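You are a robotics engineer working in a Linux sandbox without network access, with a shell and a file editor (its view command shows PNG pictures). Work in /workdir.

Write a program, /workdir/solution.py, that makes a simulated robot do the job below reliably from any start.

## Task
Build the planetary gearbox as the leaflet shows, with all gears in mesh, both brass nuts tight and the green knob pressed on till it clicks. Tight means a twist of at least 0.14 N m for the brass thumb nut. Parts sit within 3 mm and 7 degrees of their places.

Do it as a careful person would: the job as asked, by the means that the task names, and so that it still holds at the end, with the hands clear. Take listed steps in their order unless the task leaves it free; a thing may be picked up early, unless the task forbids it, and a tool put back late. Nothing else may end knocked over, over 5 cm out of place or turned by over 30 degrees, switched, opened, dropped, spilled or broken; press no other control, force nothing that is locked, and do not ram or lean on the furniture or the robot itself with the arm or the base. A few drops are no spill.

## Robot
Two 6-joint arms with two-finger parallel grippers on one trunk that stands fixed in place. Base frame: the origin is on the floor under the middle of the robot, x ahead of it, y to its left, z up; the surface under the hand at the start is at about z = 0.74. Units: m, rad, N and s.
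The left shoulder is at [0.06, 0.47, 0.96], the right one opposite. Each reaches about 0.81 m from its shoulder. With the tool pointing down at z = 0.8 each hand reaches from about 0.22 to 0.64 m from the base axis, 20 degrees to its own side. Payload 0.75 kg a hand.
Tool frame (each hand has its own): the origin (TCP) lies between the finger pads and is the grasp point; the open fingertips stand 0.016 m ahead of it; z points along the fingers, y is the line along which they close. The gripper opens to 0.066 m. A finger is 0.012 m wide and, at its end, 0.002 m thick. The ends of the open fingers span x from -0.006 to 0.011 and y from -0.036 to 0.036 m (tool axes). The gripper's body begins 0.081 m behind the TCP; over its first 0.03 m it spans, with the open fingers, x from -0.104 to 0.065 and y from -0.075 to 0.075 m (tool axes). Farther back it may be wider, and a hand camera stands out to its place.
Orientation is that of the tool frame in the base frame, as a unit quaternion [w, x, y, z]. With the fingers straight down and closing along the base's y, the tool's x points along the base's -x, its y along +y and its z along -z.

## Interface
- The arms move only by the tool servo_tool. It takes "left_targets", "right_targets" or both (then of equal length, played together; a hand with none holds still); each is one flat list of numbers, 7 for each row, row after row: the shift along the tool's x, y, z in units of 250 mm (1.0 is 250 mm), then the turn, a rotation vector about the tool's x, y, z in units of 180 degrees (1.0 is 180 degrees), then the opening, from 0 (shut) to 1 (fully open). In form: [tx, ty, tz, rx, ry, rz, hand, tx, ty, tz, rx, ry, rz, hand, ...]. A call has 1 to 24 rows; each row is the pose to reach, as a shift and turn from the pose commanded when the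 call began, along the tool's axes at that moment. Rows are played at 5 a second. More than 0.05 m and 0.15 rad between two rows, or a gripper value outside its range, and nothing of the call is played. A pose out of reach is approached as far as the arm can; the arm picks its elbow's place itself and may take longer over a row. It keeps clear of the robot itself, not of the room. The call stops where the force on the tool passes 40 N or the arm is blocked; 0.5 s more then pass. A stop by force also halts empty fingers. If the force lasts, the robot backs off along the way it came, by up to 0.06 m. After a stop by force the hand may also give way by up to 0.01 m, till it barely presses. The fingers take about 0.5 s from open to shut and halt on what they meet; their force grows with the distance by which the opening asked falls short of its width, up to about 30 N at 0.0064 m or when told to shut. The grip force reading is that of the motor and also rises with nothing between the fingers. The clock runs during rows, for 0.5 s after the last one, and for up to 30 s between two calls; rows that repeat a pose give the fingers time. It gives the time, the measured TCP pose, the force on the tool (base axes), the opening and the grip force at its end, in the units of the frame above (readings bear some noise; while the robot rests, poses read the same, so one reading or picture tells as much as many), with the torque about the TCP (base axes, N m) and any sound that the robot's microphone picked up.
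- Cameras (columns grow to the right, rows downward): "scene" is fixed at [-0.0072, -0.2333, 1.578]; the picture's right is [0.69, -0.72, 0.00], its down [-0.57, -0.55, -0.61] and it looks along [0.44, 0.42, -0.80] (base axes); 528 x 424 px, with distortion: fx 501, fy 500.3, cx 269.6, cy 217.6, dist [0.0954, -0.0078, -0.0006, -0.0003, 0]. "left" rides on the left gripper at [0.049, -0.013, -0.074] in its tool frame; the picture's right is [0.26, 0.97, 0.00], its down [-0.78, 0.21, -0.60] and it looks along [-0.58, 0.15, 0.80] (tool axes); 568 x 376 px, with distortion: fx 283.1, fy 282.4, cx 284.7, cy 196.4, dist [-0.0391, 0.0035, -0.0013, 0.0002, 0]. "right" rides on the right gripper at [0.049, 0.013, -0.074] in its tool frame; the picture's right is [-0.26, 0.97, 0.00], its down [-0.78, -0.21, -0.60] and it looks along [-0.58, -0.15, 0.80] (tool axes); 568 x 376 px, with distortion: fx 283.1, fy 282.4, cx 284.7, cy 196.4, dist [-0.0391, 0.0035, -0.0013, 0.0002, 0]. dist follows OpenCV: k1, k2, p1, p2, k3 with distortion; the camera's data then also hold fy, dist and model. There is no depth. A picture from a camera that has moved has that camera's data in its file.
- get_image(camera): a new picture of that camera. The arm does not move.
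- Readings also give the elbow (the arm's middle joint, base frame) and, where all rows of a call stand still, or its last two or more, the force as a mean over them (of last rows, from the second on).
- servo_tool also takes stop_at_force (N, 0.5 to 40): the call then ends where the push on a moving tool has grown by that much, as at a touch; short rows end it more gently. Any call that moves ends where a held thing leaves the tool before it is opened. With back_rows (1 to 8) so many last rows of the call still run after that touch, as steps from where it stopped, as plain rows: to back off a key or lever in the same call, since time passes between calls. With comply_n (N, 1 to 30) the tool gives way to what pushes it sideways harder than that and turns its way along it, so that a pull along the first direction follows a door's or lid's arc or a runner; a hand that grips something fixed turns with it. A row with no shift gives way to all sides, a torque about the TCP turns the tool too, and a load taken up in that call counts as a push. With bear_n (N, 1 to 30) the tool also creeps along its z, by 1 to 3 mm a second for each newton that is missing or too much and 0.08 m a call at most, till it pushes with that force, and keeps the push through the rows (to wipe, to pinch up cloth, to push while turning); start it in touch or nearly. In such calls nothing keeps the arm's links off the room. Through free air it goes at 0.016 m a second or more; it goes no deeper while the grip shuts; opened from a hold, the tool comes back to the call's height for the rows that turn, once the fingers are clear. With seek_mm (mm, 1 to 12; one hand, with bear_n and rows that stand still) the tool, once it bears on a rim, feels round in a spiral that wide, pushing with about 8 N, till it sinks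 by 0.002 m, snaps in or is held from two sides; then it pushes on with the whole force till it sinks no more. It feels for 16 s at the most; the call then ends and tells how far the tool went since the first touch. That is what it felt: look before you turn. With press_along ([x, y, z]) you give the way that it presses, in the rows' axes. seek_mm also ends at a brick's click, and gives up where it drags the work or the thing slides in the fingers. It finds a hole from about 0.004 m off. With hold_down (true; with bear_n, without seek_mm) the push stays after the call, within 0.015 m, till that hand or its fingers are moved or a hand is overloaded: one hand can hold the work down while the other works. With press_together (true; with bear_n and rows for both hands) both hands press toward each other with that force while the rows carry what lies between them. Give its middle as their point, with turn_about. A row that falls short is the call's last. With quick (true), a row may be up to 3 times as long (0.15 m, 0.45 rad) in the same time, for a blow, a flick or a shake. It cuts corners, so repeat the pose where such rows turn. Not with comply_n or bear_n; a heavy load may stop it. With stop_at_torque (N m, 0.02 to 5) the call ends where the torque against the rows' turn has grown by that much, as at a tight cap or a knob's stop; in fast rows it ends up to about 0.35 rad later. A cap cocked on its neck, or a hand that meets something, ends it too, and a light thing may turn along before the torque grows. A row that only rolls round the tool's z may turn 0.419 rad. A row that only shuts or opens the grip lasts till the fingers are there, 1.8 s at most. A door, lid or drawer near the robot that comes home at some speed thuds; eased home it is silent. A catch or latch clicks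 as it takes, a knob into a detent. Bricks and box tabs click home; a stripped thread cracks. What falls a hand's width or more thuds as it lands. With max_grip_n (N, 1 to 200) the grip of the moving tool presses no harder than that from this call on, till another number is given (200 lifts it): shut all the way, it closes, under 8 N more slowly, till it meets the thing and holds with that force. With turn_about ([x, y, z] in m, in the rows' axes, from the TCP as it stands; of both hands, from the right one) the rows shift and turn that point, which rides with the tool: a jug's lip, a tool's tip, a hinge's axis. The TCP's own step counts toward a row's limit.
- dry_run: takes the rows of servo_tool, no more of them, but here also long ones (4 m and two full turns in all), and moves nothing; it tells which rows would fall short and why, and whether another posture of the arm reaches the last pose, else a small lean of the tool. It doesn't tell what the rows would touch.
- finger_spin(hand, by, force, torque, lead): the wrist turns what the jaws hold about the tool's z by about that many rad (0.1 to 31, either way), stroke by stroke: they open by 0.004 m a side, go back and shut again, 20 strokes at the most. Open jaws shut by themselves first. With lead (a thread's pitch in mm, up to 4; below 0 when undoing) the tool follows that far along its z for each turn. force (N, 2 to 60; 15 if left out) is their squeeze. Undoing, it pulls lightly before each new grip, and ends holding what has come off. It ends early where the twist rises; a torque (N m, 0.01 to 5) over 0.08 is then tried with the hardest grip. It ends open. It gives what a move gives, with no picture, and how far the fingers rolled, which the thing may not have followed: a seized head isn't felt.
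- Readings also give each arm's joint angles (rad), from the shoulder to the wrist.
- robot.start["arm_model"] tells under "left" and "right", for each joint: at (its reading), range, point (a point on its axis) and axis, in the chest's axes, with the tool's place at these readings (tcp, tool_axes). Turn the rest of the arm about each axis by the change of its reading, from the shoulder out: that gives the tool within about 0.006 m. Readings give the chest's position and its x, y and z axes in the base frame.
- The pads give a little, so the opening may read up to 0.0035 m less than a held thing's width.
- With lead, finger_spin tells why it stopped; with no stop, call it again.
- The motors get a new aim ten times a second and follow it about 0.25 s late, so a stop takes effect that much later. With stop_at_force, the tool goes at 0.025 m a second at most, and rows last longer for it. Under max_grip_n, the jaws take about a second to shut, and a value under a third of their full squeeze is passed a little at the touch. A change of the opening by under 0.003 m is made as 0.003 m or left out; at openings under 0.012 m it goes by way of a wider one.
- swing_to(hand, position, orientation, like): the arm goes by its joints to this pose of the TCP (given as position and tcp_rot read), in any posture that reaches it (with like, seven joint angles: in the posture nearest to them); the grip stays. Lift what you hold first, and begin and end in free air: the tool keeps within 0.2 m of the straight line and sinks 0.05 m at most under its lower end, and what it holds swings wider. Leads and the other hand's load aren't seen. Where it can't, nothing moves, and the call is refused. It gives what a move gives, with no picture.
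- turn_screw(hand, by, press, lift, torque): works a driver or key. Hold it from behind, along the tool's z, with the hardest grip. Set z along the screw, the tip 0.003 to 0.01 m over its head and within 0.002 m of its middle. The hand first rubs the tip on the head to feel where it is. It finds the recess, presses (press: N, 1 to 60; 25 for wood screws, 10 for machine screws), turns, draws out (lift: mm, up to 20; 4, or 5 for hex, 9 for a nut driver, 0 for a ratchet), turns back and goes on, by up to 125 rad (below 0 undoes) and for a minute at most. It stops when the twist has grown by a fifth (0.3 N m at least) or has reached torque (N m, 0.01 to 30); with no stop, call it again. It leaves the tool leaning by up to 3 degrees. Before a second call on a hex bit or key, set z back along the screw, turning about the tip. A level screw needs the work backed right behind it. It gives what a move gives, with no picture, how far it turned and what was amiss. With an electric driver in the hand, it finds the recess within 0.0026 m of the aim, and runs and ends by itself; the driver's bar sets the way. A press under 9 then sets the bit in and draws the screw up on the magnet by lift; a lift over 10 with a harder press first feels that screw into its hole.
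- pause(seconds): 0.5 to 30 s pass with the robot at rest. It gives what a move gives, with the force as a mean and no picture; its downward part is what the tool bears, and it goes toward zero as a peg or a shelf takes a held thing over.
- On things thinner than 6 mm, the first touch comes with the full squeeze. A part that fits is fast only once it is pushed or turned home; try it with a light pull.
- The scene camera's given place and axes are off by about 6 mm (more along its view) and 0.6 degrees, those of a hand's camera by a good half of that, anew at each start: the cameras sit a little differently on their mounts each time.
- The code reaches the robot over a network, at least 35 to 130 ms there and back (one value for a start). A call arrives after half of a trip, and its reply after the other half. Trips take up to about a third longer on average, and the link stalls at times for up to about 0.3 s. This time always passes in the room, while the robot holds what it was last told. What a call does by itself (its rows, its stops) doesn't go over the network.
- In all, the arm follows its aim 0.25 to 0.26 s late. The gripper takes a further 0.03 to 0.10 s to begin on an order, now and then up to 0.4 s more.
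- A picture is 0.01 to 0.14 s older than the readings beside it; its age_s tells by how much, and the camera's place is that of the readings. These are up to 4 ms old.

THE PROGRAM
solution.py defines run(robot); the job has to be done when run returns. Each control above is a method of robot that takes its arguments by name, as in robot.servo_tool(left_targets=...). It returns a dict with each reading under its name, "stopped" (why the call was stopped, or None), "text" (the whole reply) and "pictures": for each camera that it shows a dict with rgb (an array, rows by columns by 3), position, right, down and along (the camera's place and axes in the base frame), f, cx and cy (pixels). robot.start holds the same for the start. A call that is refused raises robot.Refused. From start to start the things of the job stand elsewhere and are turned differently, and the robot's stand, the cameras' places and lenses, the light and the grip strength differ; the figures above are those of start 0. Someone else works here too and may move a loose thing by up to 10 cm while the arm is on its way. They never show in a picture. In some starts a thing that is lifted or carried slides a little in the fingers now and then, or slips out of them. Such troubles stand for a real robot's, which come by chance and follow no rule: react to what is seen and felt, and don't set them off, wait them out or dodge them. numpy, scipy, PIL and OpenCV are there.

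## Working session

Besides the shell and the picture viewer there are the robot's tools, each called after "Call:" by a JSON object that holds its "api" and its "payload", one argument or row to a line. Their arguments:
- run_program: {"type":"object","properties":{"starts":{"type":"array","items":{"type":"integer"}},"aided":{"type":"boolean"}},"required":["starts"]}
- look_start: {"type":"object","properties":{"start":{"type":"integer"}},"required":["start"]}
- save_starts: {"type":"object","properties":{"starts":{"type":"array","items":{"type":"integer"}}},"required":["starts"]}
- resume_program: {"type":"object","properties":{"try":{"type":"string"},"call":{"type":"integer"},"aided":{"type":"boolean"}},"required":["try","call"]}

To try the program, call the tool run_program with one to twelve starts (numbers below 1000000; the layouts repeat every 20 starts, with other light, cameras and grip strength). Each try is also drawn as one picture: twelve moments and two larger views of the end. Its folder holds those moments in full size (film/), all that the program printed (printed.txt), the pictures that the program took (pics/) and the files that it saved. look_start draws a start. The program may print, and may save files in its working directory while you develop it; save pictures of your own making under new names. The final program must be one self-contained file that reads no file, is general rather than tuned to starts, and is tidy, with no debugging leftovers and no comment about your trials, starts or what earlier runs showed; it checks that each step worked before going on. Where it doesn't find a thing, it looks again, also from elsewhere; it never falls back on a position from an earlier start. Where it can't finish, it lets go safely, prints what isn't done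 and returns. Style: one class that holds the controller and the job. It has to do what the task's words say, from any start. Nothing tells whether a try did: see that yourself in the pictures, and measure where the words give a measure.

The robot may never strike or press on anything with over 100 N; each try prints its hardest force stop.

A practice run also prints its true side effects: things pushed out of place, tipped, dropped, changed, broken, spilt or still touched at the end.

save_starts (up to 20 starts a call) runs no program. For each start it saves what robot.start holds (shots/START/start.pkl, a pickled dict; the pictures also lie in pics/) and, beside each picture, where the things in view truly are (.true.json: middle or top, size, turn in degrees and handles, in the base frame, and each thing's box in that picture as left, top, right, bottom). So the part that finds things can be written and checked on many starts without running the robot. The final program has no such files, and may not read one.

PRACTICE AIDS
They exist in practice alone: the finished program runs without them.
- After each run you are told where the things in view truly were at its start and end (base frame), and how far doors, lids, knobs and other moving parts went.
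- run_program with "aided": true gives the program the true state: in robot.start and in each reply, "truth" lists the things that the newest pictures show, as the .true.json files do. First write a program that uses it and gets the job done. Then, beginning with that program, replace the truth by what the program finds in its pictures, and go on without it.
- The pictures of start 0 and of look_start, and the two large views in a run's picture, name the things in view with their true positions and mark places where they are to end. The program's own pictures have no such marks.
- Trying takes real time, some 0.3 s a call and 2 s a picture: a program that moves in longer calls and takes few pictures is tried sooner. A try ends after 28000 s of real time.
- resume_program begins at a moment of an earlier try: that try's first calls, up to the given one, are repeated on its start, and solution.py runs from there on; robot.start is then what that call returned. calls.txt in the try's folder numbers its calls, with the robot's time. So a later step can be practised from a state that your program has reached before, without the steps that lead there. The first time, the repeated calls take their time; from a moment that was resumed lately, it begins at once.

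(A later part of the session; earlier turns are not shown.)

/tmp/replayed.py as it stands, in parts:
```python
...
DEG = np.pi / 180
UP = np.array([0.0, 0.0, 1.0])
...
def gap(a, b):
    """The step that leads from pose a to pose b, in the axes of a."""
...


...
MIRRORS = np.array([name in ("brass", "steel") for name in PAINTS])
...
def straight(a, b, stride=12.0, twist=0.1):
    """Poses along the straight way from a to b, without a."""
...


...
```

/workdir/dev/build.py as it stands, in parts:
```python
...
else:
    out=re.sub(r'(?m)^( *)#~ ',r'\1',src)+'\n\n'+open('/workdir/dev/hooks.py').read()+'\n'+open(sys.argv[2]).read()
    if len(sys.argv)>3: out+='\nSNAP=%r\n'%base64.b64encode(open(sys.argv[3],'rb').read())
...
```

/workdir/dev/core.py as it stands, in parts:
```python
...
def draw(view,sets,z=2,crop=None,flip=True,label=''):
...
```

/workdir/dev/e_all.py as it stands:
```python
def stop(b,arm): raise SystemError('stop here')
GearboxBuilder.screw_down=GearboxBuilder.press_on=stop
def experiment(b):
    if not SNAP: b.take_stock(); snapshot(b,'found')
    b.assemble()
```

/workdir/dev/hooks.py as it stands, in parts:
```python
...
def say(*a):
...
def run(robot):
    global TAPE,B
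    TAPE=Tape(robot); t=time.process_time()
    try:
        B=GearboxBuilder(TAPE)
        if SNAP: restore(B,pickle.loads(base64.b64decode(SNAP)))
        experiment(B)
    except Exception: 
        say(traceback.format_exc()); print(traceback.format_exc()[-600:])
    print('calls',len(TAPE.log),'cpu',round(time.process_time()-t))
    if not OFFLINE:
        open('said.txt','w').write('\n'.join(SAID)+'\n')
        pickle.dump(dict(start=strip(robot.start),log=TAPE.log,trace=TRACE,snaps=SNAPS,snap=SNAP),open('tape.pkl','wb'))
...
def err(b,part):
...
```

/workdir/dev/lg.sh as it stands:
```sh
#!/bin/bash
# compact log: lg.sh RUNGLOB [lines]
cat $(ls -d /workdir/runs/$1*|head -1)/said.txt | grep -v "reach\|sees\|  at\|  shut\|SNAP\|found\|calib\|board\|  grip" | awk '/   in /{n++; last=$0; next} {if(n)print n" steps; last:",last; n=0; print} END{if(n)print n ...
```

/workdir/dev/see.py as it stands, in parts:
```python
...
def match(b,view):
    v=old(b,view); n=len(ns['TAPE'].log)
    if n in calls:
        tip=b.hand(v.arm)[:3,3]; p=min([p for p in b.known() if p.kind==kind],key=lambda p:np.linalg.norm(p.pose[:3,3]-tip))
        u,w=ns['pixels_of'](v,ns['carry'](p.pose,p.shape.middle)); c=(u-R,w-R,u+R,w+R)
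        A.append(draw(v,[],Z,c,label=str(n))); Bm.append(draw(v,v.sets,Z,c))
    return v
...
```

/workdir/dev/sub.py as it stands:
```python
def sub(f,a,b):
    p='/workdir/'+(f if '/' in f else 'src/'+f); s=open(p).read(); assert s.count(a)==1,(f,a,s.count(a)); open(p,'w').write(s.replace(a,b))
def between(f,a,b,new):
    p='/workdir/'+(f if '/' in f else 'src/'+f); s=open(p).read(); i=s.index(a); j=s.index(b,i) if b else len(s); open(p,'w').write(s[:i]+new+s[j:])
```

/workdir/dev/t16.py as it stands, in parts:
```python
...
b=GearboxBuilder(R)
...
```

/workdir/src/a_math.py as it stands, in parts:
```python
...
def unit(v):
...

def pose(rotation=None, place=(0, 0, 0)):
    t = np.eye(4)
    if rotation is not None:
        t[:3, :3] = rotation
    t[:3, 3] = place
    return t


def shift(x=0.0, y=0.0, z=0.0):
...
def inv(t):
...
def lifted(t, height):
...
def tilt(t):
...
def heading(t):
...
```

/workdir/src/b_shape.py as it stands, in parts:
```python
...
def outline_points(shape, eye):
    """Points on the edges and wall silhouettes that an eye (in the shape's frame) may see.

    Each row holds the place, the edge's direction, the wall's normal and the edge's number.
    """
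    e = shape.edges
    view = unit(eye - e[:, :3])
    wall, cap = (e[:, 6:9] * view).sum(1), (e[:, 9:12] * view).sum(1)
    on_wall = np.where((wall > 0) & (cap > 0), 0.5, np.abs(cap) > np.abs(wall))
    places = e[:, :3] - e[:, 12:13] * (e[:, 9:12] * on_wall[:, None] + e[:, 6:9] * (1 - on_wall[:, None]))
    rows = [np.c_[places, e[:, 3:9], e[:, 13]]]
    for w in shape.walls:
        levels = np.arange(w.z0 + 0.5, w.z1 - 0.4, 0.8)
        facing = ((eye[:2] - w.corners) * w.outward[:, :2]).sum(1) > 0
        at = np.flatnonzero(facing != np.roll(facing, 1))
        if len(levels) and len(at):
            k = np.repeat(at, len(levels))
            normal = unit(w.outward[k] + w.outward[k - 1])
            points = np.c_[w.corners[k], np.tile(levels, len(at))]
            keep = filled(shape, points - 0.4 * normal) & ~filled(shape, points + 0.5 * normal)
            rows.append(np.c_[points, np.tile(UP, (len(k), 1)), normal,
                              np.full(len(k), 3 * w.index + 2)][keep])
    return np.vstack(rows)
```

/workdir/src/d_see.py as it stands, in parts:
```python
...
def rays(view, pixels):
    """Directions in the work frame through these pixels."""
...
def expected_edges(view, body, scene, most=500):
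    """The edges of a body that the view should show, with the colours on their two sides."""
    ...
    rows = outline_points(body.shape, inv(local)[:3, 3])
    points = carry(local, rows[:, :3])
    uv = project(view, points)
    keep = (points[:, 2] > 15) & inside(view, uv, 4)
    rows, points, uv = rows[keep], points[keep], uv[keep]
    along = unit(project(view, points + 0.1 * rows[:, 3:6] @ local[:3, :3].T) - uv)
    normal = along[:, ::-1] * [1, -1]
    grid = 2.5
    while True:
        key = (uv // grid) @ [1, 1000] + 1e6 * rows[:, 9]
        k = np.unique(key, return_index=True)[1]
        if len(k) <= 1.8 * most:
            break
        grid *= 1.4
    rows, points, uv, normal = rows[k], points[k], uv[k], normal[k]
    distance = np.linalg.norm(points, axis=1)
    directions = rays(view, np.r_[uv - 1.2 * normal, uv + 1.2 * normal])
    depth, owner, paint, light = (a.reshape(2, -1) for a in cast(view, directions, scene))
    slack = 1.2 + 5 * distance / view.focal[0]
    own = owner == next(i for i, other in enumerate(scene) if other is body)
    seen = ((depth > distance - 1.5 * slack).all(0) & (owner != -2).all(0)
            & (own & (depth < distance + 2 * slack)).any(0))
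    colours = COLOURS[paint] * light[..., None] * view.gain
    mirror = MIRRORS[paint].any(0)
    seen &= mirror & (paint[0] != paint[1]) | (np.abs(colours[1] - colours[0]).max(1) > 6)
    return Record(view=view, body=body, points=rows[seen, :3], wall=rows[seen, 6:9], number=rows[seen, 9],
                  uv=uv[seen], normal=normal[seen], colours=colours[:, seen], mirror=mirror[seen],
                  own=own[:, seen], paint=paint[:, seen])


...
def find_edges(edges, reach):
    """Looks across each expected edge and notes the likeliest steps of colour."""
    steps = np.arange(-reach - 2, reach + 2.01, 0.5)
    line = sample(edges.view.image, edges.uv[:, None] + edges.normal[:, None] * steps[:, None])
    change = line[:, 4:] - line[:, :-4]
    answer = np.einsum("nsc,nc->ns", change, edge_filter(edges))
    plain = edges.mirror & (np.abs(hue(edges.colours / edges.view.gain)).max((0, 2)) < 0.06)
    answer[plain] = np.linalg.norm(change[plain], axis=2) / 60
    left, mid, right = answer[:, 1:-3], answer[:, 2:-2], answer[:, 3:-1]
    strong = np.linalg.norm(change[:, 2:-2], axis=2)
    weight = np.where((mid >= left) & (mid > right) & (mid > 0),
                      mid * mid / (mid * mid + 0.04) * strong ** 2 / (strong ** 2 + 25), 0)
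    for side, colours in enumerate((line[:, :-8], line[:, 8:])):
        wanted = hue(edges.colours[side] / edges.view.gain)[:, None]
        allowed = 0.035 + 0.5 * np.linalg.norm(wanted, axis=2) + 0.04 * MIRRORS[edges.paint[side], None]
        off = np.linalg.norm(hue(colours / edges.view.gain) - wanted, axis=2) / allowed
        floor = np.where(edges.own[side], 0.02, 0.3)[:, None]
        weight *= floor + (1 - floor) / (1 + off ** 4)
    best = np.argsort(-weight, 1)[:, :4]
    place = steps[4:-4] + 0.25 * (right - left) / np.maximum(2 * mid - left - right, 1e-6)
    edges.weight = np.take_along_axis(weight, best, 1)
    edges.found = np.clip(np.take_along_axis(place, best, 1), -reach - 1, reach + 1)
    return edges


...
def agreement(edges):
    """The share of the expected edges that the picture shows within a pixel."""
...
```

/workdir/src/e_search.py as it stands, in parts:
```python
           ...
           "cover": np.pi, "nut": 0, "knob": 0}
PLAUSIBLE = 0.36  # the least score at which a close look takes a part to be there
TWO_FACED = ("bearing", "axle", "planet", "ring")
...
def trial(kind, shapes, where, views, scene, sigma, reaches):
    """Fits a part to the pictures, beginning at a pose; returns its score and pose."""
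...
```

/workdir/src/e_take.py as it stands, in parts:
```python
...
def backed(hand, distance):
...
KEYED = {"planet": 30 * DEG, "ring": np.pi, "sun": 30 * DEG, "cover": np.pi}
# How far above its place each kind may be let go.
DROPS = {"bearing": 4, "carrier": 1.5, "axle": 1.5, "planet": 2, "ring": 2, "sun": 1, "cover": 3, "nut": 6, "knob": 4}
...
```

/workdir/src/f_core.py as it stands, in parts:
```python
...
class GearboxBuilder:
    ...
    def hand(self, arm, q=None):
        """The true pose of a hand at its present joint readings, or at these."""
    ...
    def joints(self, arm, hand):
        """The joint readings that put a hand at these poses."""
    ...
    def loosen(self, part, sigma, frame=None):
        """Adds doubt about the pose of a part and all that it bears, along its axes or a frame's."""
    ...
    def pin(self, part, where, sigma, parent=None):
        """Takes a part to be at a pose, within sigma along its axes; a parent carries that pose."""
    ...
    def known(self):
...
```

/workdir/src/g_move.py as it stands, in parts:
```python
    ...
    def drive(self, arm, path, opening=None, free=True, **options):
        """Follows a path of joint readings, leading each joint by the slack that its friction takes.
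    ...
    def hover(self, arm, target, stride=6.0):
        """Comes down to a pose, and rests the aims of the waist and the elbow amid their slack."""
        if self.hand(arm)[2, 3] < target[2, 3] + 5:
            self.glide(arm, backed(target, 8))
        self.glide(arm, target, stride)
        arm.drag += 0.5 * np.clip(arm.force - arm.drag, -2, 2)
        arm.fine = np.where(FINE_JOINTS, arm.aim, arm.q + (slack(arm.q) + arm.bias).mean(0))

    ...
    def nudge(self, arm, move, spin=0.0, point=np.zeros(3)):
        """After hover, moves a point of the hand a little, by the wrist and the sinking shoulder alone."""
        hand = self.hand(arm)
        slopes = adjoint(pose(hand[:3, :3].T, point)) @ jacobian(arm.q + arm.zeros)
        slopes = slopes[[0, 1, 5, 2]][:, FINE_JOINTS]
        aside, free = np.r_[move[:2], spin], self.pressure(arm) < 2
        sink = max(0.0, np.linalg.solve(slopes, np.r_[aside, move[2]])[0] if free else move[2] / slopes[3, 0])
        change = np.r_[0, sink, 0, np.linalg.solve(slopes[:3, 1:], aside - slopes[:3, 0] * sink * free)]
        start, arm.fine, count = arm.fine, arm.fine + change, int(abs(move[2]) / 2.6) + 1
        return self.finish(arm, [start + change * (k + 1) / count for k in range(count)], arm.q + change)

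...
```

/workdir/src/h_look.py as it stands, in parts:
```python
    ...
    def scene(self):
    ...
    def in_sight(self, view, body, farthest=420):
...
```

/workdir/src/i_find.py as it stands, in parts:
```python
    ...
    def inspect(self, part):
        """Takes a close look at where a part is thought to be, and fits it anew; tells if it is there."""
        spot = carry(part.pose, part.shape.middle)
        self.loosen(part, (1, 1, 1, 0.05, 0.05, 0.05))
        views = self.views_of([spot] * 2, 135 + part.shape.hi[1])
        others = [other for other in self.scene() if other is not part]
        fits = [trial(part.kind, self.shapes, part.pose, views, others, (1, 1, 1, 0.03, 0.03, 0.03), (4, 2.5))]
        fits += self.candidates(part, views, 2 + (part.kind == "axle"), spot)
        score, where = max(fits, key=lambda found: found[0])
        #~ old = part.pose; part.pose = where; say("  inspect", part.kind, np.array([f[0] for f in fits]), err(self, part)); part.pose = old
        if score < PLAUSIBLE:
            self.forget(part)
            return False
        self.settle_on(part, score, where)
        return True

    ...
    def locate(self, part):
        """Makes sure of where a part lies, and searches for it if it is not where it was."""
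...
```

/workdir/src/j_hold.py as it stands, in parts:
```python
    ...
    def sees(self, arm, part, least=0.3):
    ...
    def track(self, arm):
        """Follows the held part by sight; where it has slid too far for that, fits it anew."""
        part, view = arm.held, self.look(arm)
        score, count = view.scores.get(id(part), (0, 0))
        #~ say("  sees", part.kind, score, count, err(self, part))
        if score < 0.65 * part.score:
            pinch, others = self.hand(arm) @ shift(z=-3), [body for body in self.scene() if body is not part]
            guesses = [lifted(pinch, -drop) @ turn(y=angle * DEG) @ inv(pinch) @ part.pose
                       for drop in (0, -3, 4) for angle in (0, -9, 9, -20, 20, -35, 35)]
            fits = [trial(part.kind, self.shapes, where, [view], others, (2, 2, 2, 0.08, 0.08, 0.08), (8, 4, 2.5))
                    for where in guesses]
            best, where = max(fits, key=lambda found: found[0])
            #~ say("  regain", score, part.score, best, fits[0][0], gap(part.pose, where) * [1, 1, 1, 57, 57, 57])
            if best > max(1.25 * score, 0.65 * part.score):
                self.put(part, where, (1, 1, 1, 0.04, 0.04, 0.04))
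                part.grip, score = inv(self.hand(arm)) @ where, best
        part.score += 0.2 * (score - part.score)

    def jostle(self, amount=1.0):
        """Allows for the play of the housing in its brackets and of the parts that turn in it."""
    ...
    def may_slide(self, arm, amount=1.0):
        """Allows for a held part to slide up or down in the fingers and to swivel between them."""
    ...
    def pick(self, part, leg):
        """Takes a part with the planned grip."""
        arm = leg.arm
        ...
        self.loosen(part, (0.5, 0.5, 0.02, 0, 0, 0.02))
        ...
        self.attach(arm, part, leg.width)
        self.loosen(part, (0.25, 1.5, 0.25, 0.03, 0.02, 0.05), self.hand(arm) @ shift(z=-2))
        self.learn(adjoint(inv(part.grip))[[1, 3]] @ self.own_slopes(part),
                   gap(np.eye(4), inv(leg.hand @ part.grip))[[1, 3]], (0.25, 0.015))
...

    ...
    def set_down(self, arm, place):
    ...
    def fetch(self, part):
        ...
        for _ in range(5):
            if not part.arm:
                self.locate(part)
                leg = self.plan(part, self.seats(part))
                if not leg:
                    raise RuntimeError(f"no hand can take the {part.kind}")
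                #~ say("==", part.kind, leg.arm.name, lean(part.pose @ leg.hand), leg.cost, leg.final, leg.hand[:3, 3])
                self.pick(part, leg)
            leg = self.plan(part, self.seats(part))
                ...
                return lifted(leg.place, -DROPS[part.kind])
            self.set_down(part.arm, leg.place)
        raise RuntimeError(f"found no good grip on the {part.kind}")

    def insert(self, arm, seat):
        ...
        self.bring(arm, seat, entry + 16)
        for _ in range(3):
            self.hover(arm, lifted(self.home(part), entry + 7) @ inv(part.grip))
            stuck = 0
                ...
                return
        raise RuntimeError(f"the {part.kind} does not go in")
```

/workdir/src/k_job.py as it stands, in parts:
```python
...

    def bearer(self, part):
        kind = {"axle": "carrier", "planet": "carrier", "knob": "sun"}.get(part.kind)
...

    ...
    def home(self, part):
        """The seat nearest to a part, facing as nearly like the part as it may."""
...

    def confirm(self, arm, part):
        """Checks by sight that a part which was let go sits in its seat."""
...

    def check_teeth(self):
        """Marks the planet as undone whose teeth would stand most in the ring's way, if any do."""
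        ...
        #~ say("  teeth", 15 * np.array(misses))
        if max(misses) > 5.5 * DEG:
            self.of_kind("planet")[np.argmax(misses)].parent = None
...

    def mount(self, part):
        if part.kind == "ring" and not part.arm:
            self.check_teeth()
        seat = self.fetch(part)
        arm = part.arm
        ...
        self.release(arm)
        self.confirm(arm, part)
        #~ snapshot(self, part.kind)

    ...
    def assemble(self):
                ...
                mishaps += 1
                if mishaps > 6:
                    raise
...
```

View /workdir/v/a.png

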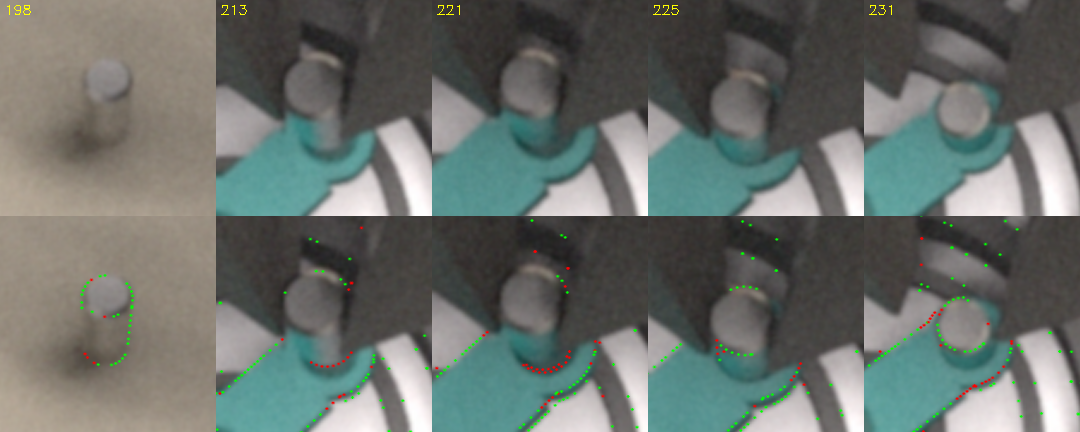

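```bash
cd /workdir && PYTHONPATH=dev python - <<'EOF'
from sub import *
f='src/b_shape.py'
sub(f,"Each row holds the place, the edge's direction, the wall's normal and the edge's number.","Each row holds the place, the edge's direction, the width of its bevel and its number.")
sub(f,"rows = [np.c_[places, e[:, 3:9], e[:, 13]]]","rows = [np.c_[places, e[:, 3:6], e[:, 12:]]]")
sub(f,"""            rows.append(np.c_[points, np.tile(UP, (len(k), 1)), normal,
                              np.full(len(k), 3 * w.index + 2)][keep])""","""            rows.append(np.c_[points, np.tile([*UP, 0, 3 * w.index + 2], (len(k), 1))][keep])""")
f='src/d_see.py'
sub(f,"1e6 * rows[:, 9]","1e6 * rows[:, 7]")
sub(f,"""    directions = rays(view, np.r_[uv - 1.2 * normal, uv + 1.2 * normal])
""","""    aside = normal * np.maximum(1.2, 0.7 + 0.9 * rows[:, 6] * view.focal[0] / distance)[:, None]
    directions = rays(view, np.r_[uv - aside, uv + aside])
""")
sub(f,"slack = 1.2 + 5 * distance / view.focal[0]","slack = 1.2 + rows[:, 6] + 5 * distance / view.focal[0]")
sub(f,"""points=rows[seen, :3], wall=rows[seen, 6:9], number=rows[seen, 9],
                  uv=uv[seen], normal=normal[seen], colours=colours[:, seen], mirror=mirror[seen],
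                  own=own[:, seen], paint=paint[:, seen])""","""points=rows[seen, :3], uv=uv[seen], normal=normal[seen],
                  colours=colours[:, seen], mirror=mirror[seen], own=own[:, seen], paint=paint[:, seen])""")
sub('dev/see.py',"        A.append(draw(v,[],Z,c,label=str(n))); Bm.append(draw(v,v.sets,Z,c))","""        import core
        S=[core.find_edges(e,3) for e in [core.expected_edges(v,o,b.scene()) for o in b.known() if b.in_sight(v,o)] if len(e.uv)>2]
        print(n,v.scores.get(id(p)),[(round(core.agreement(e),2),len(e.uv)) for e in S if e.body is p])
        A.append(draw(v,[],Z,c,label=str(n))); Bm.append(draw(v,S,Z,c))""")
EOF
python dev/see.py 023_start105 axle 198,209,213,221,190,194 45 2.4
```

```text
190 (0.37421166673570916, 10) [(0.19, 19)]
194 (0.41313196715594686, 18) [(0.36, 29)]
198 (0.49853528644965345, 35) [(0.48, 43)]
213 (0.260300733985854, 15) [(0.28, 19)]
221 (0.18482072613598138, 13) [(0.33, 22)]
end of tape
```

View /workdir/v/a.png

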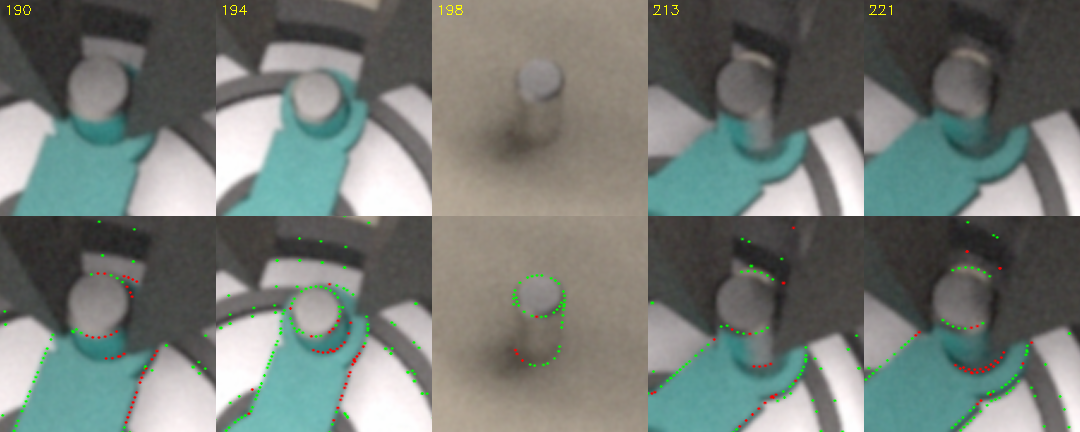

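```bash
cd /workdir && PYTHONPATH=dev python - <<'EOF'
from sub import *
sub('src/e_search.py','PLAUSIBLE = 0.36','PLAUSIBLE = 0.28')
sub('src/j_hold.py','if score < 0.65 * part.score:','if score < 0.65 * part.score and part.kind != "axle":')
f='src/d_see.py'
sub(f,"""mirror=mirror[seen], own=own[:, seen], paint=paint[:, seen])""","""mirror=mirror[seen], own=own[:, seen],
                  sheen=(MIRRORS[paint] * np.where(light < 0.8, 0.12, 0.04))[:, seen])""")
sub(f,"0.04 * MIRRORS[edges.paint[side], None]","edges.sheen[side, :, None]")
f='src/k_job.py'
between(f,'    def confirm(','    def check_teeth(','''    def seated(self, part):
        """Tells if a part is seen to sit in its seat; if so, the filter takes it to sit just there."""
        off = gap(self.home(part), part.pose)
        #~ say("  left", off * [1, 1, 1, 57, 57, 57], err(self, part))
        if (np.hypot(*off[:2]) > 2.2 or not -4 < off[2] < 2.2 or np.hypot(*off[3:5]) > 6 * DEG
                or part.kind == "planet" and abs(off[5]) > MESH_PLAY):
            return False
        self.pin(part, self.home(part), (0.1, 0.1, 0.1, 0.005, 0.005, 9), self.bearer(part))
        part.parent = self.bearer(part)
        return True

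''')
sub(f,"> 5.5 * DEG:","> MESH_PLAY:")
sub(f,"""        self.confirm(arm, part)
""","""        if not (self.sees(arm, part, 0.2) and self.seated(part)):
            raise RuntimeError(f"the {part.kind} is not seen in its place")
""")
sub(f,"""        if part.kind == "ring" and not part.arm:
            self.check_teeth()
""","""        if not part.arm:
            if part.kind == "ring":
                self.check_teeth()
            self.locate(part)
            if self.seated(part):
                return
""")
sub('src/j_hold.py','''                self.locate(part)
                leg = self''','''                leg = self''')
sub('src/j_hold.py','''            self.set_down(part.arm, leg.place)
''','''            self.set_down(part.arm, leg.place)
            self.locate(part)
''')
sub('src/e_take.py','# How far above its','MESH_PLAY = 5.5 * DEG  # the chamfers of the ring turn a planet into mesh from this far off\n# How far above its')
sub('src/i_find.py','''        fits = [trial(part.kind, self.shapes, part.pose, views, others, (1, 1, 1, 0.03, 0.03, 0.03), (4, 2.5))]
''','''        guesses = [part.pose]
        if self.bearer(part).parent or self.bearer(part) is self.housing and part.kind != "sun":
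            guesses += [self.home(part)] * int(np.hypot(*(self.home(part)[:2, 3] - spot[:2])) < 15)
        fits = [trial(part.kind, self.shapes, where, views, others, (1, 1, 1, 0.03, 0.03, 0.03), (4, 2.5))
                for where in guesses]
''')
sub('src/i_find.py','''        if self.bearer(part).parent or self.bearer(part) is self.housing and part.kind != "sun":
            guesses += [self.home(part)] * int(np.hypot(*(self.home(part)[:2, 3] - spot[:2])) < 15)
''','''        if part is self.next_part() and np.hypot(*(self.home(part)[:2, 3] - spot[:2])) < 15:
            guesses.append(self.home(part))
''')
sub(f,'''        while True:
            todo = [part for part in self.parts if not part.parent]
            if not todo:
                return
            try:
                self.mount(todo[0])
''','''        while self.next_part():
            try:
                self.mount(self.next_part())
''')
sub(f,'''    def bearer(self''','''    def next_part(self):
        return next((part for part in self.parts if not part.parent), None)

    def bearer(self''')
sub('dev/hooks.py',"print(traceback.format_exc()[-600:])","print(traceback.format_exc()[-150:])")
sub(f,'mishaps > 6','mishaps > 3')
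EOF
python dev/build.py dev dev/e_all.py
```

```text
1959 lines
```

Call:
{"api": "run_program", "payload": {
  "starts": [100,105],
  "aided": true
}}

```text
start 100: the program ran to its end; ended at 644 s after 502 calls; force stops 0; side effects: none; picture: runs/024_start100/film.png
truly, at the start (base frame, m): black ball bearing middle [0.417, 0.338, 0.756], turned -141.0 degrees; teal planet carrier middle [0.385, 0.493, 0.753], turned -149.0 degrees; steel planet axle middle [0.465, 0.373, 0.764], turned -114.0 degrees; orange planet gear middle [0.333, 0.175, 0.753], turned 175.0 degrees; steel planet axle middle [0.354, 0.391, 0.764], turned 77.0 degrees; orange planet gear middle [0.445, -0.005, 0.759], turned -90.0 degrees; steel planet axle middle [0.489, 0.478, 0.764], turned -87.0 degrees; orange planet gear middle [0.445, -0.06, 0.759], turned -90.0 degrees; grey ring gear middle [0.542, 0.365, 0.759], turned -90.0 degrees; yellow sun gear middle [0.441, -0.171, 0.762], turned -170.0 degrees; white gearbox cover middle [0.565, -0.018, 0.758], turned -117.0 degrees; brass thumb nut middle [0.336, 0.219, 0.746], turned 175.0 degrees; brass thumb nut middle [0.352, -0.02, 0.758], turned -16.0 degrees; green drive knob middle [0.359, -0.086, 0.759], turned -1.0 degrees; black gearbox housing middle [0.48, 0.17, 0.779], turned -90.0 degrees; gearbox kit board middle [0.48, 0.17, 0.75], turned -90.0 degrees
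truly, at the end (base frame, m): teal planet carrier middle [0.482, 0.178, 0.768], turned -13.0 degrees; steel planet axle middle [0.465, 0.373, 0.764], turned -115.0 degrees; orange planet gear middle [0.324, 0.173, 0.747], turned 176.0 degrees; steel planet axle middle [0.489, 0.143, 0.768], turned -19.0 degrees; orange planet gear middle [0.445, -0.005, 0.759], turned -90.0 degrees; orange planet gear middle [0.445, -0.06, 0.759], turned -90.0 degrees; grey ring gear middle [0.542, 0.365, 0.759], turned -90.0 degrees; yellow sun gear middle [0.441, -0.171, 0.762], turned -170.0 degrees; white gearbox cover middle [0.565, -0.018, 0.758], turned -117.0 degrees; brass thumb nut middle [0.336, 0.219, 0.746], turned 175.0 degrees; brass thumb nut middle [0.352, -0.02, 0.758], turned -16.0 degrees; green drive knob middle [0.359, -0.086, 0.759], turned -1.0 degrees; black gearbox housing middle [0.48, 0.171, 0.779], turned -90.0 degrees; gearbox kit board middle [0.48, 0.17, 0.75], turned -90.0 degrees; leaflet middle [0.769, 0.218, 0.873], turned -89.0 degrees
Trying again: the axle does not go in.
Trying again: the axle is not seen in its place.
Trying again: the fingers did not close on the axle as planned.
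Trying again: the fingers did not close on the axle as planned.
ick
    raise RuntimeError(f"the fingers did not close on the {part.kind} as planned")
RuntimeError: the fingers did not close on the axle as planned

calls 502 cpu 67

start 105: the program ran to its end; ended at 992 s after 560 calls; force stops 0; side effects: none; picture: runs/024_start105/film.png
truly, at the start (base frame, m): black ball bearing middle [0.55, 0.358, 0.756], turned -19.0 degrees; teal planet carrier middle [0.473, 0.386, 0.76], turned 11.0 degrees; steel planet axle middle [0.529, 0.312, 0.764], turned -135.0 degrees; orange planet gear middle [0.468, 0.193, 0.759], turned 90.0 degrees; steel planet axle middle [0.48, 0.244, 0.764], turned 34.0 degrees; orange planet gear middle [0.495, -0.105, 0.759], turned -90.0 degrees; steel planet axle middle [0.395, 0.139, 0.752], turned -123.0 degrees; orange planet gear middle [0.495, -0.16, 0.759], turned -90.0 degrees; grey ring gear middle [0.632, 0.265, 0.759], turned 177.0 degrees; yellow sun gear middle [0.412, -0.235, 0.775], turned 13.0 degrees; white gearbox cover middle [0.617, -0.134, 0.758], turned 151.0 degrees; brass thumb nut middle [0.361, 0.033, 0.746], turned -164.0 degrees; brass thumb nut middle [0.432, -0.115, 0.758], turned -90.0 degrees; green drive knob middle [0.423, -0.172, 0.759], turned 173.0 degrees; black gearbox housing middle [0.53, 0.07, 0.779], turned -90.0 degrees; gearbox kit board middle [0.53, 0.07, 0.75], turned -90.0 degrees
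truly, at the end (base frame, m): black ball bearing middle [0.531, 0.07, 0.762], turned 44.0 degrees; teal planet carrier middle [0.535, 0.063, 0.767], turned -149.0 degrees; steel planet axle middle [0.546, 0.096, 0.78], turned 71.0 degrees; orange planet gear middle [0.468, 0.193, 0.759], turned 90.0 degrees; steel planet axle middle [0.501, 0.069, 0.78], turned -154.0 degrees; orange planet gear middle [0.495, -0.105, 0.759], turned -90.0 degrees; steel planet axle middle [0.521, 0.095, 0.763], turned 113.0 degrees; orange planet gear middle [0.495, -0.16, 0.759], turned -90.0 degrees; grey ring gear middle [0.632, 0.265, 0.759], turned 177.0 degrees; white gearbox cover middle [0.617, -0.134, 0.758], turned 151.0 degrees; brass thumb nut middle [0.361, 0.033, 0.746], turned -164.0 degrees; green drive knob middle [0.423, -0.172, 0.759], turned 173.0 degrees; black gearbox housing middle [0.531, 0.07, 0.779], turned -90.0 degrees; gearbox kit board middle [0.53, 0.07, 0.75], turned -90.0 degrees; leaflet middle [0.823, 0.044, 0.873], turned -90.0 degrees
Trying again: the bearing is not seen in its place.
Trying again: the axle is not seen in its place.
Trying again: the axle is nowhere to be seen.
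Trying again: the axle is nowhere to be seen.
ile "solution.py", line 1520, in locate
    raise RuntimeError(f"the {part.kind} is nowhere to be seen")
RuntimeError: the axle is nowhere to be seen

calls 560 cpu 105
```

```bash
cd /workdir && grep -m1 -B62 TROUBLE runs/024_start100/said.txt | head -0; dev/lg.sh 024_start100 200 | grep -v regain| sed -n '11,40p'; echo; dev/lg.sh 024_start105 200 | head -32
```

```text
8 steps; last: [128] in [-0.61 0.33] 0.56 0.00 tilt 0.38 F 0.25 0
[132] left [-0.15 -0.41 0.12 0.13 0.27 0. ] err [ 0.1 -0.2 0.6] true [ 1. 8. 15.] tilt 0/0
[136] inspect axle [0.51 0.48 0.07 0.05] err [-0.2 -0.2 -1.5] true [ 9. 308. 12.] tilt 1/0
[136] left [ -6.65 277.55 -15.95 0.01 -0.11 -0. ] err [-0.2 -0.3 -0. ] true [ 9. 308. 12.] tilt 0/0
[136] == axle left 15.00 0.21 True [-0.65 0.04 14.59]
[148] place 0.10 True [ 4.85 30.05 17.46] 14.58
16 steps; last: [183] in [ 1.01 -1.22] 0.25 0.03 tilt 4.42 F 0.14 0
[187] left [ 1.06 0.27 -0.07 3.02 -3.04 0. ] err [ 0.4 0.7 -0.4] true [ 7. 29. 28.] tilt 4/0
[191] inspect axle [0.56 0.56 0.08] err [-0.6 0.2 -2.1] true [-126. 221. 12.] tilt 0/0
[191] left [-97.34 229.25 -14.86 0.41 -0.21 -0. ] err [-0.6 0.2 -0. ] true [-126. 221. 12.] tilt 0/0
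[191] == axle left 15.00 0.21 True [-0.16 0.63 14.59]
[204] place 0.10 True [-29.26 -7.92 17.65] 14.21
74 steps; last: [357] in [-0.68 -0.34] 11.90 -0.12 tilt 7.30 F 4.49 15
[357] TROUBLE the axle does not go in
[358] place 0.18 True [ 19.9 -22.07 17.77] -1.88
46 steps; last: [454] in [2.53 0.28] -3.77 0.02 tilt 4.06 F -0.44 0
[458] left [-0.6 -7.92 -0.54 0.67 3.49 -0. ] err [ 5.7 0.6 11.8] true [ 9. -27. 16.] tilt 3/62
[458] TROUBLE the axle is not seen in its place
[463] inspect axle [0.22 0.12 0.25 0.24] err [ 6.9 0.8 21.7] true [ 9. -27. 16.] tilt 2/62
[475] inspect axle [0.25 0.3 0.2 0.02] err [-125.6 22.8 -4.1] true [ 9. -27. 16.] tilt 4/62
[475] left [-87.26 3.79 -14.44 0.2 0.77 0. ] err [-124.9 23. -4. ] true [ 9. -27. 16.] tilt 0/62
[475] == axle left 15.00 0.21 True [-0.37 -0.53 14.59]
[486] TROUBLE the fingers did not close on the axle as planned
[491] inspect axle [0.3 0.29 0.22 0.08] err [-125.9 25.9 -2.9] true [ 9. -27. 16.] tilt 6/62
[491] left [-87.39 5.89 -14.34 0.19 0.76 0. ] err [-125. 24.9 -3.9] true [ 9. -27. 16.] tilt 0/62
[491] == axle left 15.00 0.21 True [-0.56 -0.32 14.59]
[502] TROUBLE the fingers did not close on the axle as planned
[502] Traceback (most recent call last):
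 File "solution.py", line 1926, in run
 experiment(B)

[57] inspect bearing [0.51 0.54 0.12] err [ 0.3 0.1 -0.6] true [ 20. 288. 4.] tilt 2/0
[57] left [ 12.27 288.95 -5.93 0.02 0. -0. ] err [0.3 0.2 0. ] true [ 20. 288. 4.] tilt 0/0
[57] == bearing left 15.00 0.20 True [ 0.08 -0.38 5.05]
[72] place 0.47 True [ 0.02 -0.25 10.01] 15.30
9 steps; last: [95] in [-0.74 0.49] 3.62 -0.00 tilt 3.30 F 3.54 3
[99] left [ 1.1 0.07 3.06 -1.02 -3.1 -0. ] err [1.1 0.2 3. ] true [ 0. 0. 10.] tilt 3/0
[99] TROUBLE the bearing is not seen in its place
[104] inspect bearing [0.75 0.75 0.78] err [0.2 0.1 0. ] true [ 0. 0. 10.] tilt 0/0
[104] left [-0.03 0.13 0.02 0.36 0.22 -0. ] err [0.2 0.1 0. ] true [ 0. 0. 10.] tilt 0/0
[108] inspect carrier [0.49 0.51 0.51] err [-0.5 0.3 0.8] true [-57. 316. 8.] tilt 1/0
[108] left [314.1 -4.15 -6.87 -0.02 -0.02 -0. ] err [-0.5 0.4 0.5] true [-57. 316. 8.] tilt 0/0
[108] == carrier left 15.00 0.20 True [ -8.18 -14.16 9.59]
[120] place 0.10 True [0.21 0. 8.48] 15.15
8 steps; last: [139] in [-0.28 0.72] -0.02 -0.00 tilt 0.59 F 0.13 0
[143] left [ 0.08 -0.25 -0.15 0.04 0.71 -0. ] err [ 0.4 12.5 0.2] true [ 4. -6. 15.] tilt 1/0
[147] inspect axle [0.46 0.43 0.06] err [-0.6 -0.1 -2.2] true [-50. 174. 12.] tilt 2/0
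[147] left [-76.02 143.04 -15.81 0.11 -0.15 0. ] err [-0.5 -0.4 0. ] true [-50. 174. 12.] tilt 0/0
[147] == axle left 15.00 0.20 True [-0.6 -0.25 14.59]
[160] place 0.10 True [-29.58 0.45 17.55] 14.47
7 steps; last: [177] in [-0.84 -0.74] 0.34 -0.02 tilt 2.36 F -0.39 0
[181] left [-0.38 0.61 -0.67 -1.69 1.6 -0. ] err [-0.2 -0.7 -0.8] true [-30. -1. 28.] tilt 2/0
[185] inspect axle [0.42 0.46 0.06] err [-0.6 -0.4 -2.5] true [ -1. 242. 12.] tilt 1/0
[185] left [-16.04 215.7 -14.74 0.29 0.2 -0. ] err [-0.8 -0.4 -0. ] true [ -1. 242. 12.] tilt 0/0
[185] == axle left 15.00 0.20 True [ 0.25 0.6 14.59]
[198] place 0.10 True [14.17 26.01 17.39] 16.28
7 steps; last: [215] in [-0.82 1.88] -0.91 -0.03 tilt 4.83 F 0.91 0
[219] left [-0.01 -1.06 -3.66 -5. 2.92 -0. ] err [ 0.1 -0.2 -3.9] true [11. 29. 28.] tilt 6/0
[223] inspect axle [0.42 0.45 0.15 0.01] err [-0.3 0.1 -0.2] true [-135. 69. 0.] tilt 3/0
[223] left [-154.25 93. -28.33 0.38 -0.29 -0. ] err [-0.4 0.7 0. ] true [-135. 69. 0.] tilt 0/0
[223] == axle left 20.00 0.28 True [ 0.72 0.46 14.65]
[236] place 0.16 True [ 18.81 -23.24 17.67] 19.86
49 steps; last: [340] in [ 32.19 -27.52] -2.60 0.01 tilt 0.91 F -0.52 0
```

```bash
cd /workdir && cat > dev/st.sh <<'EOF'
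#!/bin/bash
# st.sh RUN FROM TO : servo steps, one a line
awk -v a=$2 -v b=$3 '{n=substr($1,2)+0} n>=a&&n<=b&&/sees/{s=$0; sub(/.*sees [a-z]* /,"",s); if(p)print p; p=$1" "s; next} n>=a&&n<=b&&/   in /{s=$0; sub(/.*in /,"",s); print p" | "s; p=""; next} n>=a&&n<=b&&!/SNAP|reach/{if(p)print p; p=""; print}' $(ls -d /workdir/runs/$1*|head -1)/said.txt | tr -s ' ' | sed 's/\[ /[/g; s/ \]/]/g; s/true //; s/err //; s/tilt //g'
EOF
chmod +x dev/st.sh; dev/st.sh 024_start100 195 262; echo; dev/st.sh 024_start105 226 270
```

```text
[196] 0.76 31 [-0.6 0.2 -0.] [-126. 221. 12.] 0/0
[201] 0.63 34 [-0.3 0.7 -0.] [-126. 221. 12.] 0/0
[201] at [-0.15 -0.92 -0.26 0.5 -0.1 0.16]
[202] shut 8.80 10 [-0.19 -1. -0.08 0.5 -0.1 0.17]
[204] 0.69 17 [-0.6 0.7 -0.] [-128. 221. 36.] 1/0
[204] grip 8.80 [-0.35 -0.25 -0.24 0.75 -1.17 -0.24]
[204] place 0.10 True [-29.26 -7.92 17.65] 14.21
[207] 0.52 23 [-0.8 -1.1 0.4] [-29. -6. 51.] 5/1
[209] 0.54 28 [-1.4 -1.8 -0.9] [-28. -6. 41.] 4/6 | [0.66 0.71] 12.02 0.00 3.47 F -11.84 0
[211] 0.38 27 [-0.8 -1.5 -0.3] [-27. -7. 41.] 4/6 | [-0.96 1.57] 12.67 0.00 3.94 F -9.50 0
[213] 0.42 27 [-0.7 -1.2 -0.2] [-27. -7. 42.] 5/6 | [-0.93 1.21] 13.75 0.01 4.19 F -9.54 0
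[215] 0.39 27 [-1. -1.3 -0.9] [-26. -7. 43.] 5/6 | [-1.66 1.35] 14.06 0.01 4.32 F -8.04 0
[217] 0.40 28 [-1. -1. -0.5] [-26. -7. 43.] 5/6 | [-1.7 1.14] 14.47 0.01 4.40 F -6.04 0
[219] 0.38 27 [-1. -1.7 -0.5] [-26. -6. 43.] 5/6 | [-1.7 0.8] 14.47 0.01 4.42 F -6.13 0
[221] 0.44 26 [-1.6 -1. -0.4] [-26. -6. 43.] 5/6 | [-1.09 0.08] 14.66 0.01 4.37 F -4.99 0
[223] 0.43 26 [-1.3 -1.2 0.3] [-26. -6. 42.] 5/6 | [-1.42 0.28] 14.31 0.01 4.32 F -2.91 0
[225] 0.44 28 [-1. -1.1 0.1] [-27. -7. 42.] 5/6 | [-0.63 1.37] 14.14 0.01 4.78 F -0.68 0
[227] 0.41 28 [-1.4 -1.5 -0.4] [-27. -6. 42.] 5/6 | [-0.24 0.74] 13.62 0.01 4.88 F -1.91 0
[229] 0.49 30 [-1.9 -1.2 -0.8] [-27. -6. 39.] 7/6 | [0.62 0.47] 10.29 0.03 6.37 F -0.83 0
[231] 0.37 29 [-1.6 -2. -0.8] [-26. -4. 37.] 6/6 | [-0.78 -0.7] 8.24 0.02 5.86 F -0.88 0
[233] 0.43 28 [-1.8 -1.1 -0.5] [-26. -6. 36.] 7/6 | [-0.56 0.48] 7.57 0.03 6.35 F -0.16 0
[235] 0.40 28 [-1.6 -1.3 -0.8] [-26. -6. 36.] 7/6 | [-0.58 0.8] 7.37 0.03 6.74 F 5.17 1
[237] 0.47 28 [-2. -1.3 -0.8] [-26. -6. 36.] 8/6 | [0.1 0.78] 7.41 0.04 8.07 F 1.56 0
[239] 0.49 29 [-2.1 -1.3 -0.9] [-26. -6. 36.] 9/6 | [0.46 0.78] 7.35 0.05 8.99 F 5.40 1
[241] 0.46 28 [-2.2 -1.4 -0.9] [-26. -6. 36.] 9/6 | [0.59 0.76] 7.31 0.05 8.89 F 6.15 2
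[243] 0.45 28 [-2. -1.5 -0.9] [-26. -6. 36.] 9/6 | [0.47 1.09] 7.34 0.05 8.91 F 8.14 3
[245] 0.47 29 [-2. -1.4 -0.8] [-26. -6. 36.] 9/6 | [0.48 0.92] 7.47 0.05 8.96 F 5.87 4
[247] 0.46 28 [-1.9 -1.3 -0.7] [-26. -6. 36.] 9/6 | [0.53 0.75] 7.58 0.06 8.89 F 6.42 5
[249] 0.48 28 [-2. -1.1 -0.6] [-26. -6. 36.] 9/7 | [0.66 0.51] 7.61 0.06 8.66 F 7.31 6
[251] 0.51 28 [-1.8 -1.2 -0.6] [-26. -6. 36.] 9/7 | [0.58 0.59] 7.71 0.06 8.75 F 6.89 7
[253] 0.49 28 [-2.7 -1.1 -0.5] [-25. -6. 36.] 9/7 | [0.57 0.44] 7.78 0.06 8.84 F 6.54 8
[255] 0.49 29 [-2.6 -2.1 -0.4] [-25. -5. 36.] 9/7 | [0.6 0.42] 7.84 0.07 9.05 F 6.34 9
[257] 0.49 27 [-2.6 -2. -0.6] [-25. -5. 36.] 9/7 | [0.65 0.52] 7.75 0.07 9.26 F 8.05 10
[259] 0.49 28 [-2.2 -2.1 -0.5] [-25. -5. 36.] 9/7 | [0.37 0.58] 7.79 0.07 9.25 F 8.41 11
[261] 0.46 29 [-2.9 -1.7 -0.7] [-24. -5. 36.] 10/7 | [0.32 0.4] 7.68 0.08 9.98 F 8.46 12

[226] 0.78 26 [0.5 -0.2 0.] [-135. 69. 0.] 0/0
[228] 0.79 27 [0.5 -0.2 0.] [-135. 69. 0.] 0/0
[233] 0.68 33 [0.3 0.3 0.] [-135. 69. 0.] 0/0
[233] at [-0.1 0.99 0.19 0.74 0.04 -2.36]
[234] shut 8.80 10 [-0.51 0.28 0.5 0.97 -0.03 -2.19]
[236] 0.60 17 [0.3 1.3 -0.1] [-136. 68. 25.] 1/0
[236] grip 8.80 [-0.49 0.8 0.55 0.77 -0.27 -3.83]
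[236] place 0.16 True [18.81 -23.24 17.67] 19.86
[240] 0.50 18 [0.8 -0.3 1.2] [17. -22. 52.] 4/1
[242] 0.54 23 [1.2 -0.6 0.4] [19. -23. 44.] 3/4 | [-1.82 0.95] 16.26 -0.03 3.34 F -0.29 0
[244] 0.46 30 [1.3 -1.2 0.2] [18. -22. 41.] 4/5 | [-1.07 0.76] 13.02 -0.04 4.26 F 0.71 0
[246] 0.46 28 [1.3 -1.1 -0.1] [17. -22. 39.] 5/5 | [-0.11 0.87] 10.82 -0.05 5.06 F 1.07 0
[248] 0.45 24 [1.4 -1. -0.3] [17. -22. 37.] 5/5 | [-0.18 0.88] 8.61 -0.05 5.52 F 0.99 0
[250] 0.49 27 [1.5 -0.5 -1.] [17. -22. 36.] 7/5 | [-0.5 0.53] 6.95 -0.06 6.68 F 1.89 1
[252] 0.54 29 [2.3 -1.5 -0.1] [17. -22. 35.] 6/7 | [-1.15 1.43] 6.83 -0.06 6.39 F 5.31 2
[254] 0.46 29 [1.4 -0.9 -0.9] [16. -21. 36.] 5/8 | [0.73 -0.35] 7.12 -0.05 5.59 F 0.42 0
[256] 0.52 28 [1.6 -2. -1.4] [17. -21. 36.] 6/9 | [-0.6 0.79] 6.64 -0.06 6.66 F 6.46 1
[258] 0.48 27 [2. -1.6 -1.6] [16. -21. 36.] 7/9 | [-0.11 0.64] 6.48 -0.07 7.34 F 4.24 2
[260] 0.50 28 [2. -1.7 -1.7] [16. -20. 36.] 8/9 | [-0.31 -0.15] 6.37 -0.08 8.24 F 3.46 3
[262] 0.53 27 [2.4 -1.3 -1.9] [16. -21. 36.] 9/9 | [-0.82 0.62] 6.19 -0.09 9.03 F 3.69 4
[264] 0.51 27 [2.2 -2.4 -2.1] [16. -20. 36.] 9/9 | [-0.68 0.67] 6.05 -0.09 9.03 F 5.07 5
[266] 0.50 27 [2.6 -1.9 -2.3] [15. -20. 36.] 10/10 | [-0.23 0.28] 5.88 -0.10 10.12 F 5.68 6
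[268] 0.52 27 [1.8 -2.1 -2.4] [16. -20. 36.] 10/9 | [-0.4 0.61] 5.84 -0.11 10.47 F 5.00 7
[270] 0.52 26 [2.4 -2.6 -2.5] [15. -19. 36.] 11/10 | [-0.18 0.27] 5.74 -0.12 11.69 F 4.76 8
```

```bash
cd /workdir && PYTHONPATH=dev python - <<'EOF'
from sub import *
sub('src/e_search.py','PLAUSIBLE = 0.28','PLAUSIBLE = 0.33')
between('src/g_move.py','        if self.hand(arm)[2, 3] < target[2, 3] + 5:','        arm.drag +=','''        above = backed(target, 8)
        self.drive(arm, self.joints(arm, np.r_[straight(self.hand(arm), above), [above], straight(above, target, stride)]))
''')
f='src/j_hold.py'
sub(f,'''        hand = self.hand(arm)
        self.loosen(arm.held, (0, 0, 0.25''','''        hand = self.hand(arm)
        if arm.held.kind == "axle":  # it mirrors its surroundings, so sight alone cannot tell how it leans
            amount *= 0.1
        self.loosen(arm.held, (0, 0, 0.25''')
sub(f,'''        self.loosen(part, (0.25, 1.5, 0.25, 0.03, 0.02, 0.05), self.hand(arm) @ shift(z=-2))
''','''        self.loosen(part, (0.15, 1.5, 0.1, 0.03, 0.003, 0.05), self.hand(arm) @ shift(z=-2))
''')
between(f,'        for _ in range(3):\n            self.hover(arm, lifted(self.home','        raise RuntimeError(f"the {part.kind} does not go in','''        for attempt in range(5):
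            aside = 1.2 * bool(attempt) * np.array([np.cos(2.4 * attempt), np.sin(2.4 * attempt)])
            self.hover(arm, shift(*aside, entry + 7) @ self.home(part) @ inv(part.grip))
            stuck = 0
            for _ in range(40):
                pressure = self.pressure(arm)
                self.jostle(1 if part.pose[2, 3] - seat[2, 3] < entry + 2 else 0.1)
                self.may_slide(arm, 1 if pressure > 1 else 0.3)
                self.track(arm)
                goal = self.home(part)
                off = goal[:3, 3] - part.pose[:3, 3]
                off, height, spin = off[:2], -off[2], heading(goal @ inv(part.pose))
                stuck = stuck + 1 if pressure > 1.8 else 0
                #~ say("   in", off, height, spin * 57, "tilt", tilt(inv(goal) @ part.pose) * 57, "F", pressure, stuck)
                if height < 0.6 or stuck >= 3 and height < min(entry - 1.3, DROPS[part.kind] + 0.5):
                    return
                if stuck > (4 if part.kind in ("axle", "sun") else 11):
                    break
                if height < entry - 2.4:
                    move = 0.6 * beyond(off, 1.2)
                elif stuck > 4:
                    move = 0.9 * (off + 0.45 * np.sqrt(stuck - 4) * np.array([np.cos(1.9 * stuck), np.sin(1.9 * stuck)]))
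                else:
                    move = 0.9 * beyond(off + aside, 0.7) if stuck else 0.65 * (off + aside)
                wait = entry + 0.8 < height < entry + 3.5 and np.hypot(*(off + aside)) > 1.0
                sink = 0 if wait or pressure > 3.5 else 1.2 if stuck else 2.5
                self.nudge(arm, np.r_[move, -sink], 0.6 * spin, part.grip[:3, 3])
            if height < entry - 4:
                return
''')
sub('src/a_math.py','def pose(','''def beyond(v, size):
    """What is left of a vector when it is shortened by this much."""
    return unit(v) * max(0.0, np.linalg.norm(v) - size)


def pose(''')
sub('src/k_job.py','''        #~ say("  left", off''','''        #~ if np.hypot(*off[:2]) < 20: say("  left", off''')
EOF
python dev/build.py dev dev/e_all.py
```

```text
1970 lines
```

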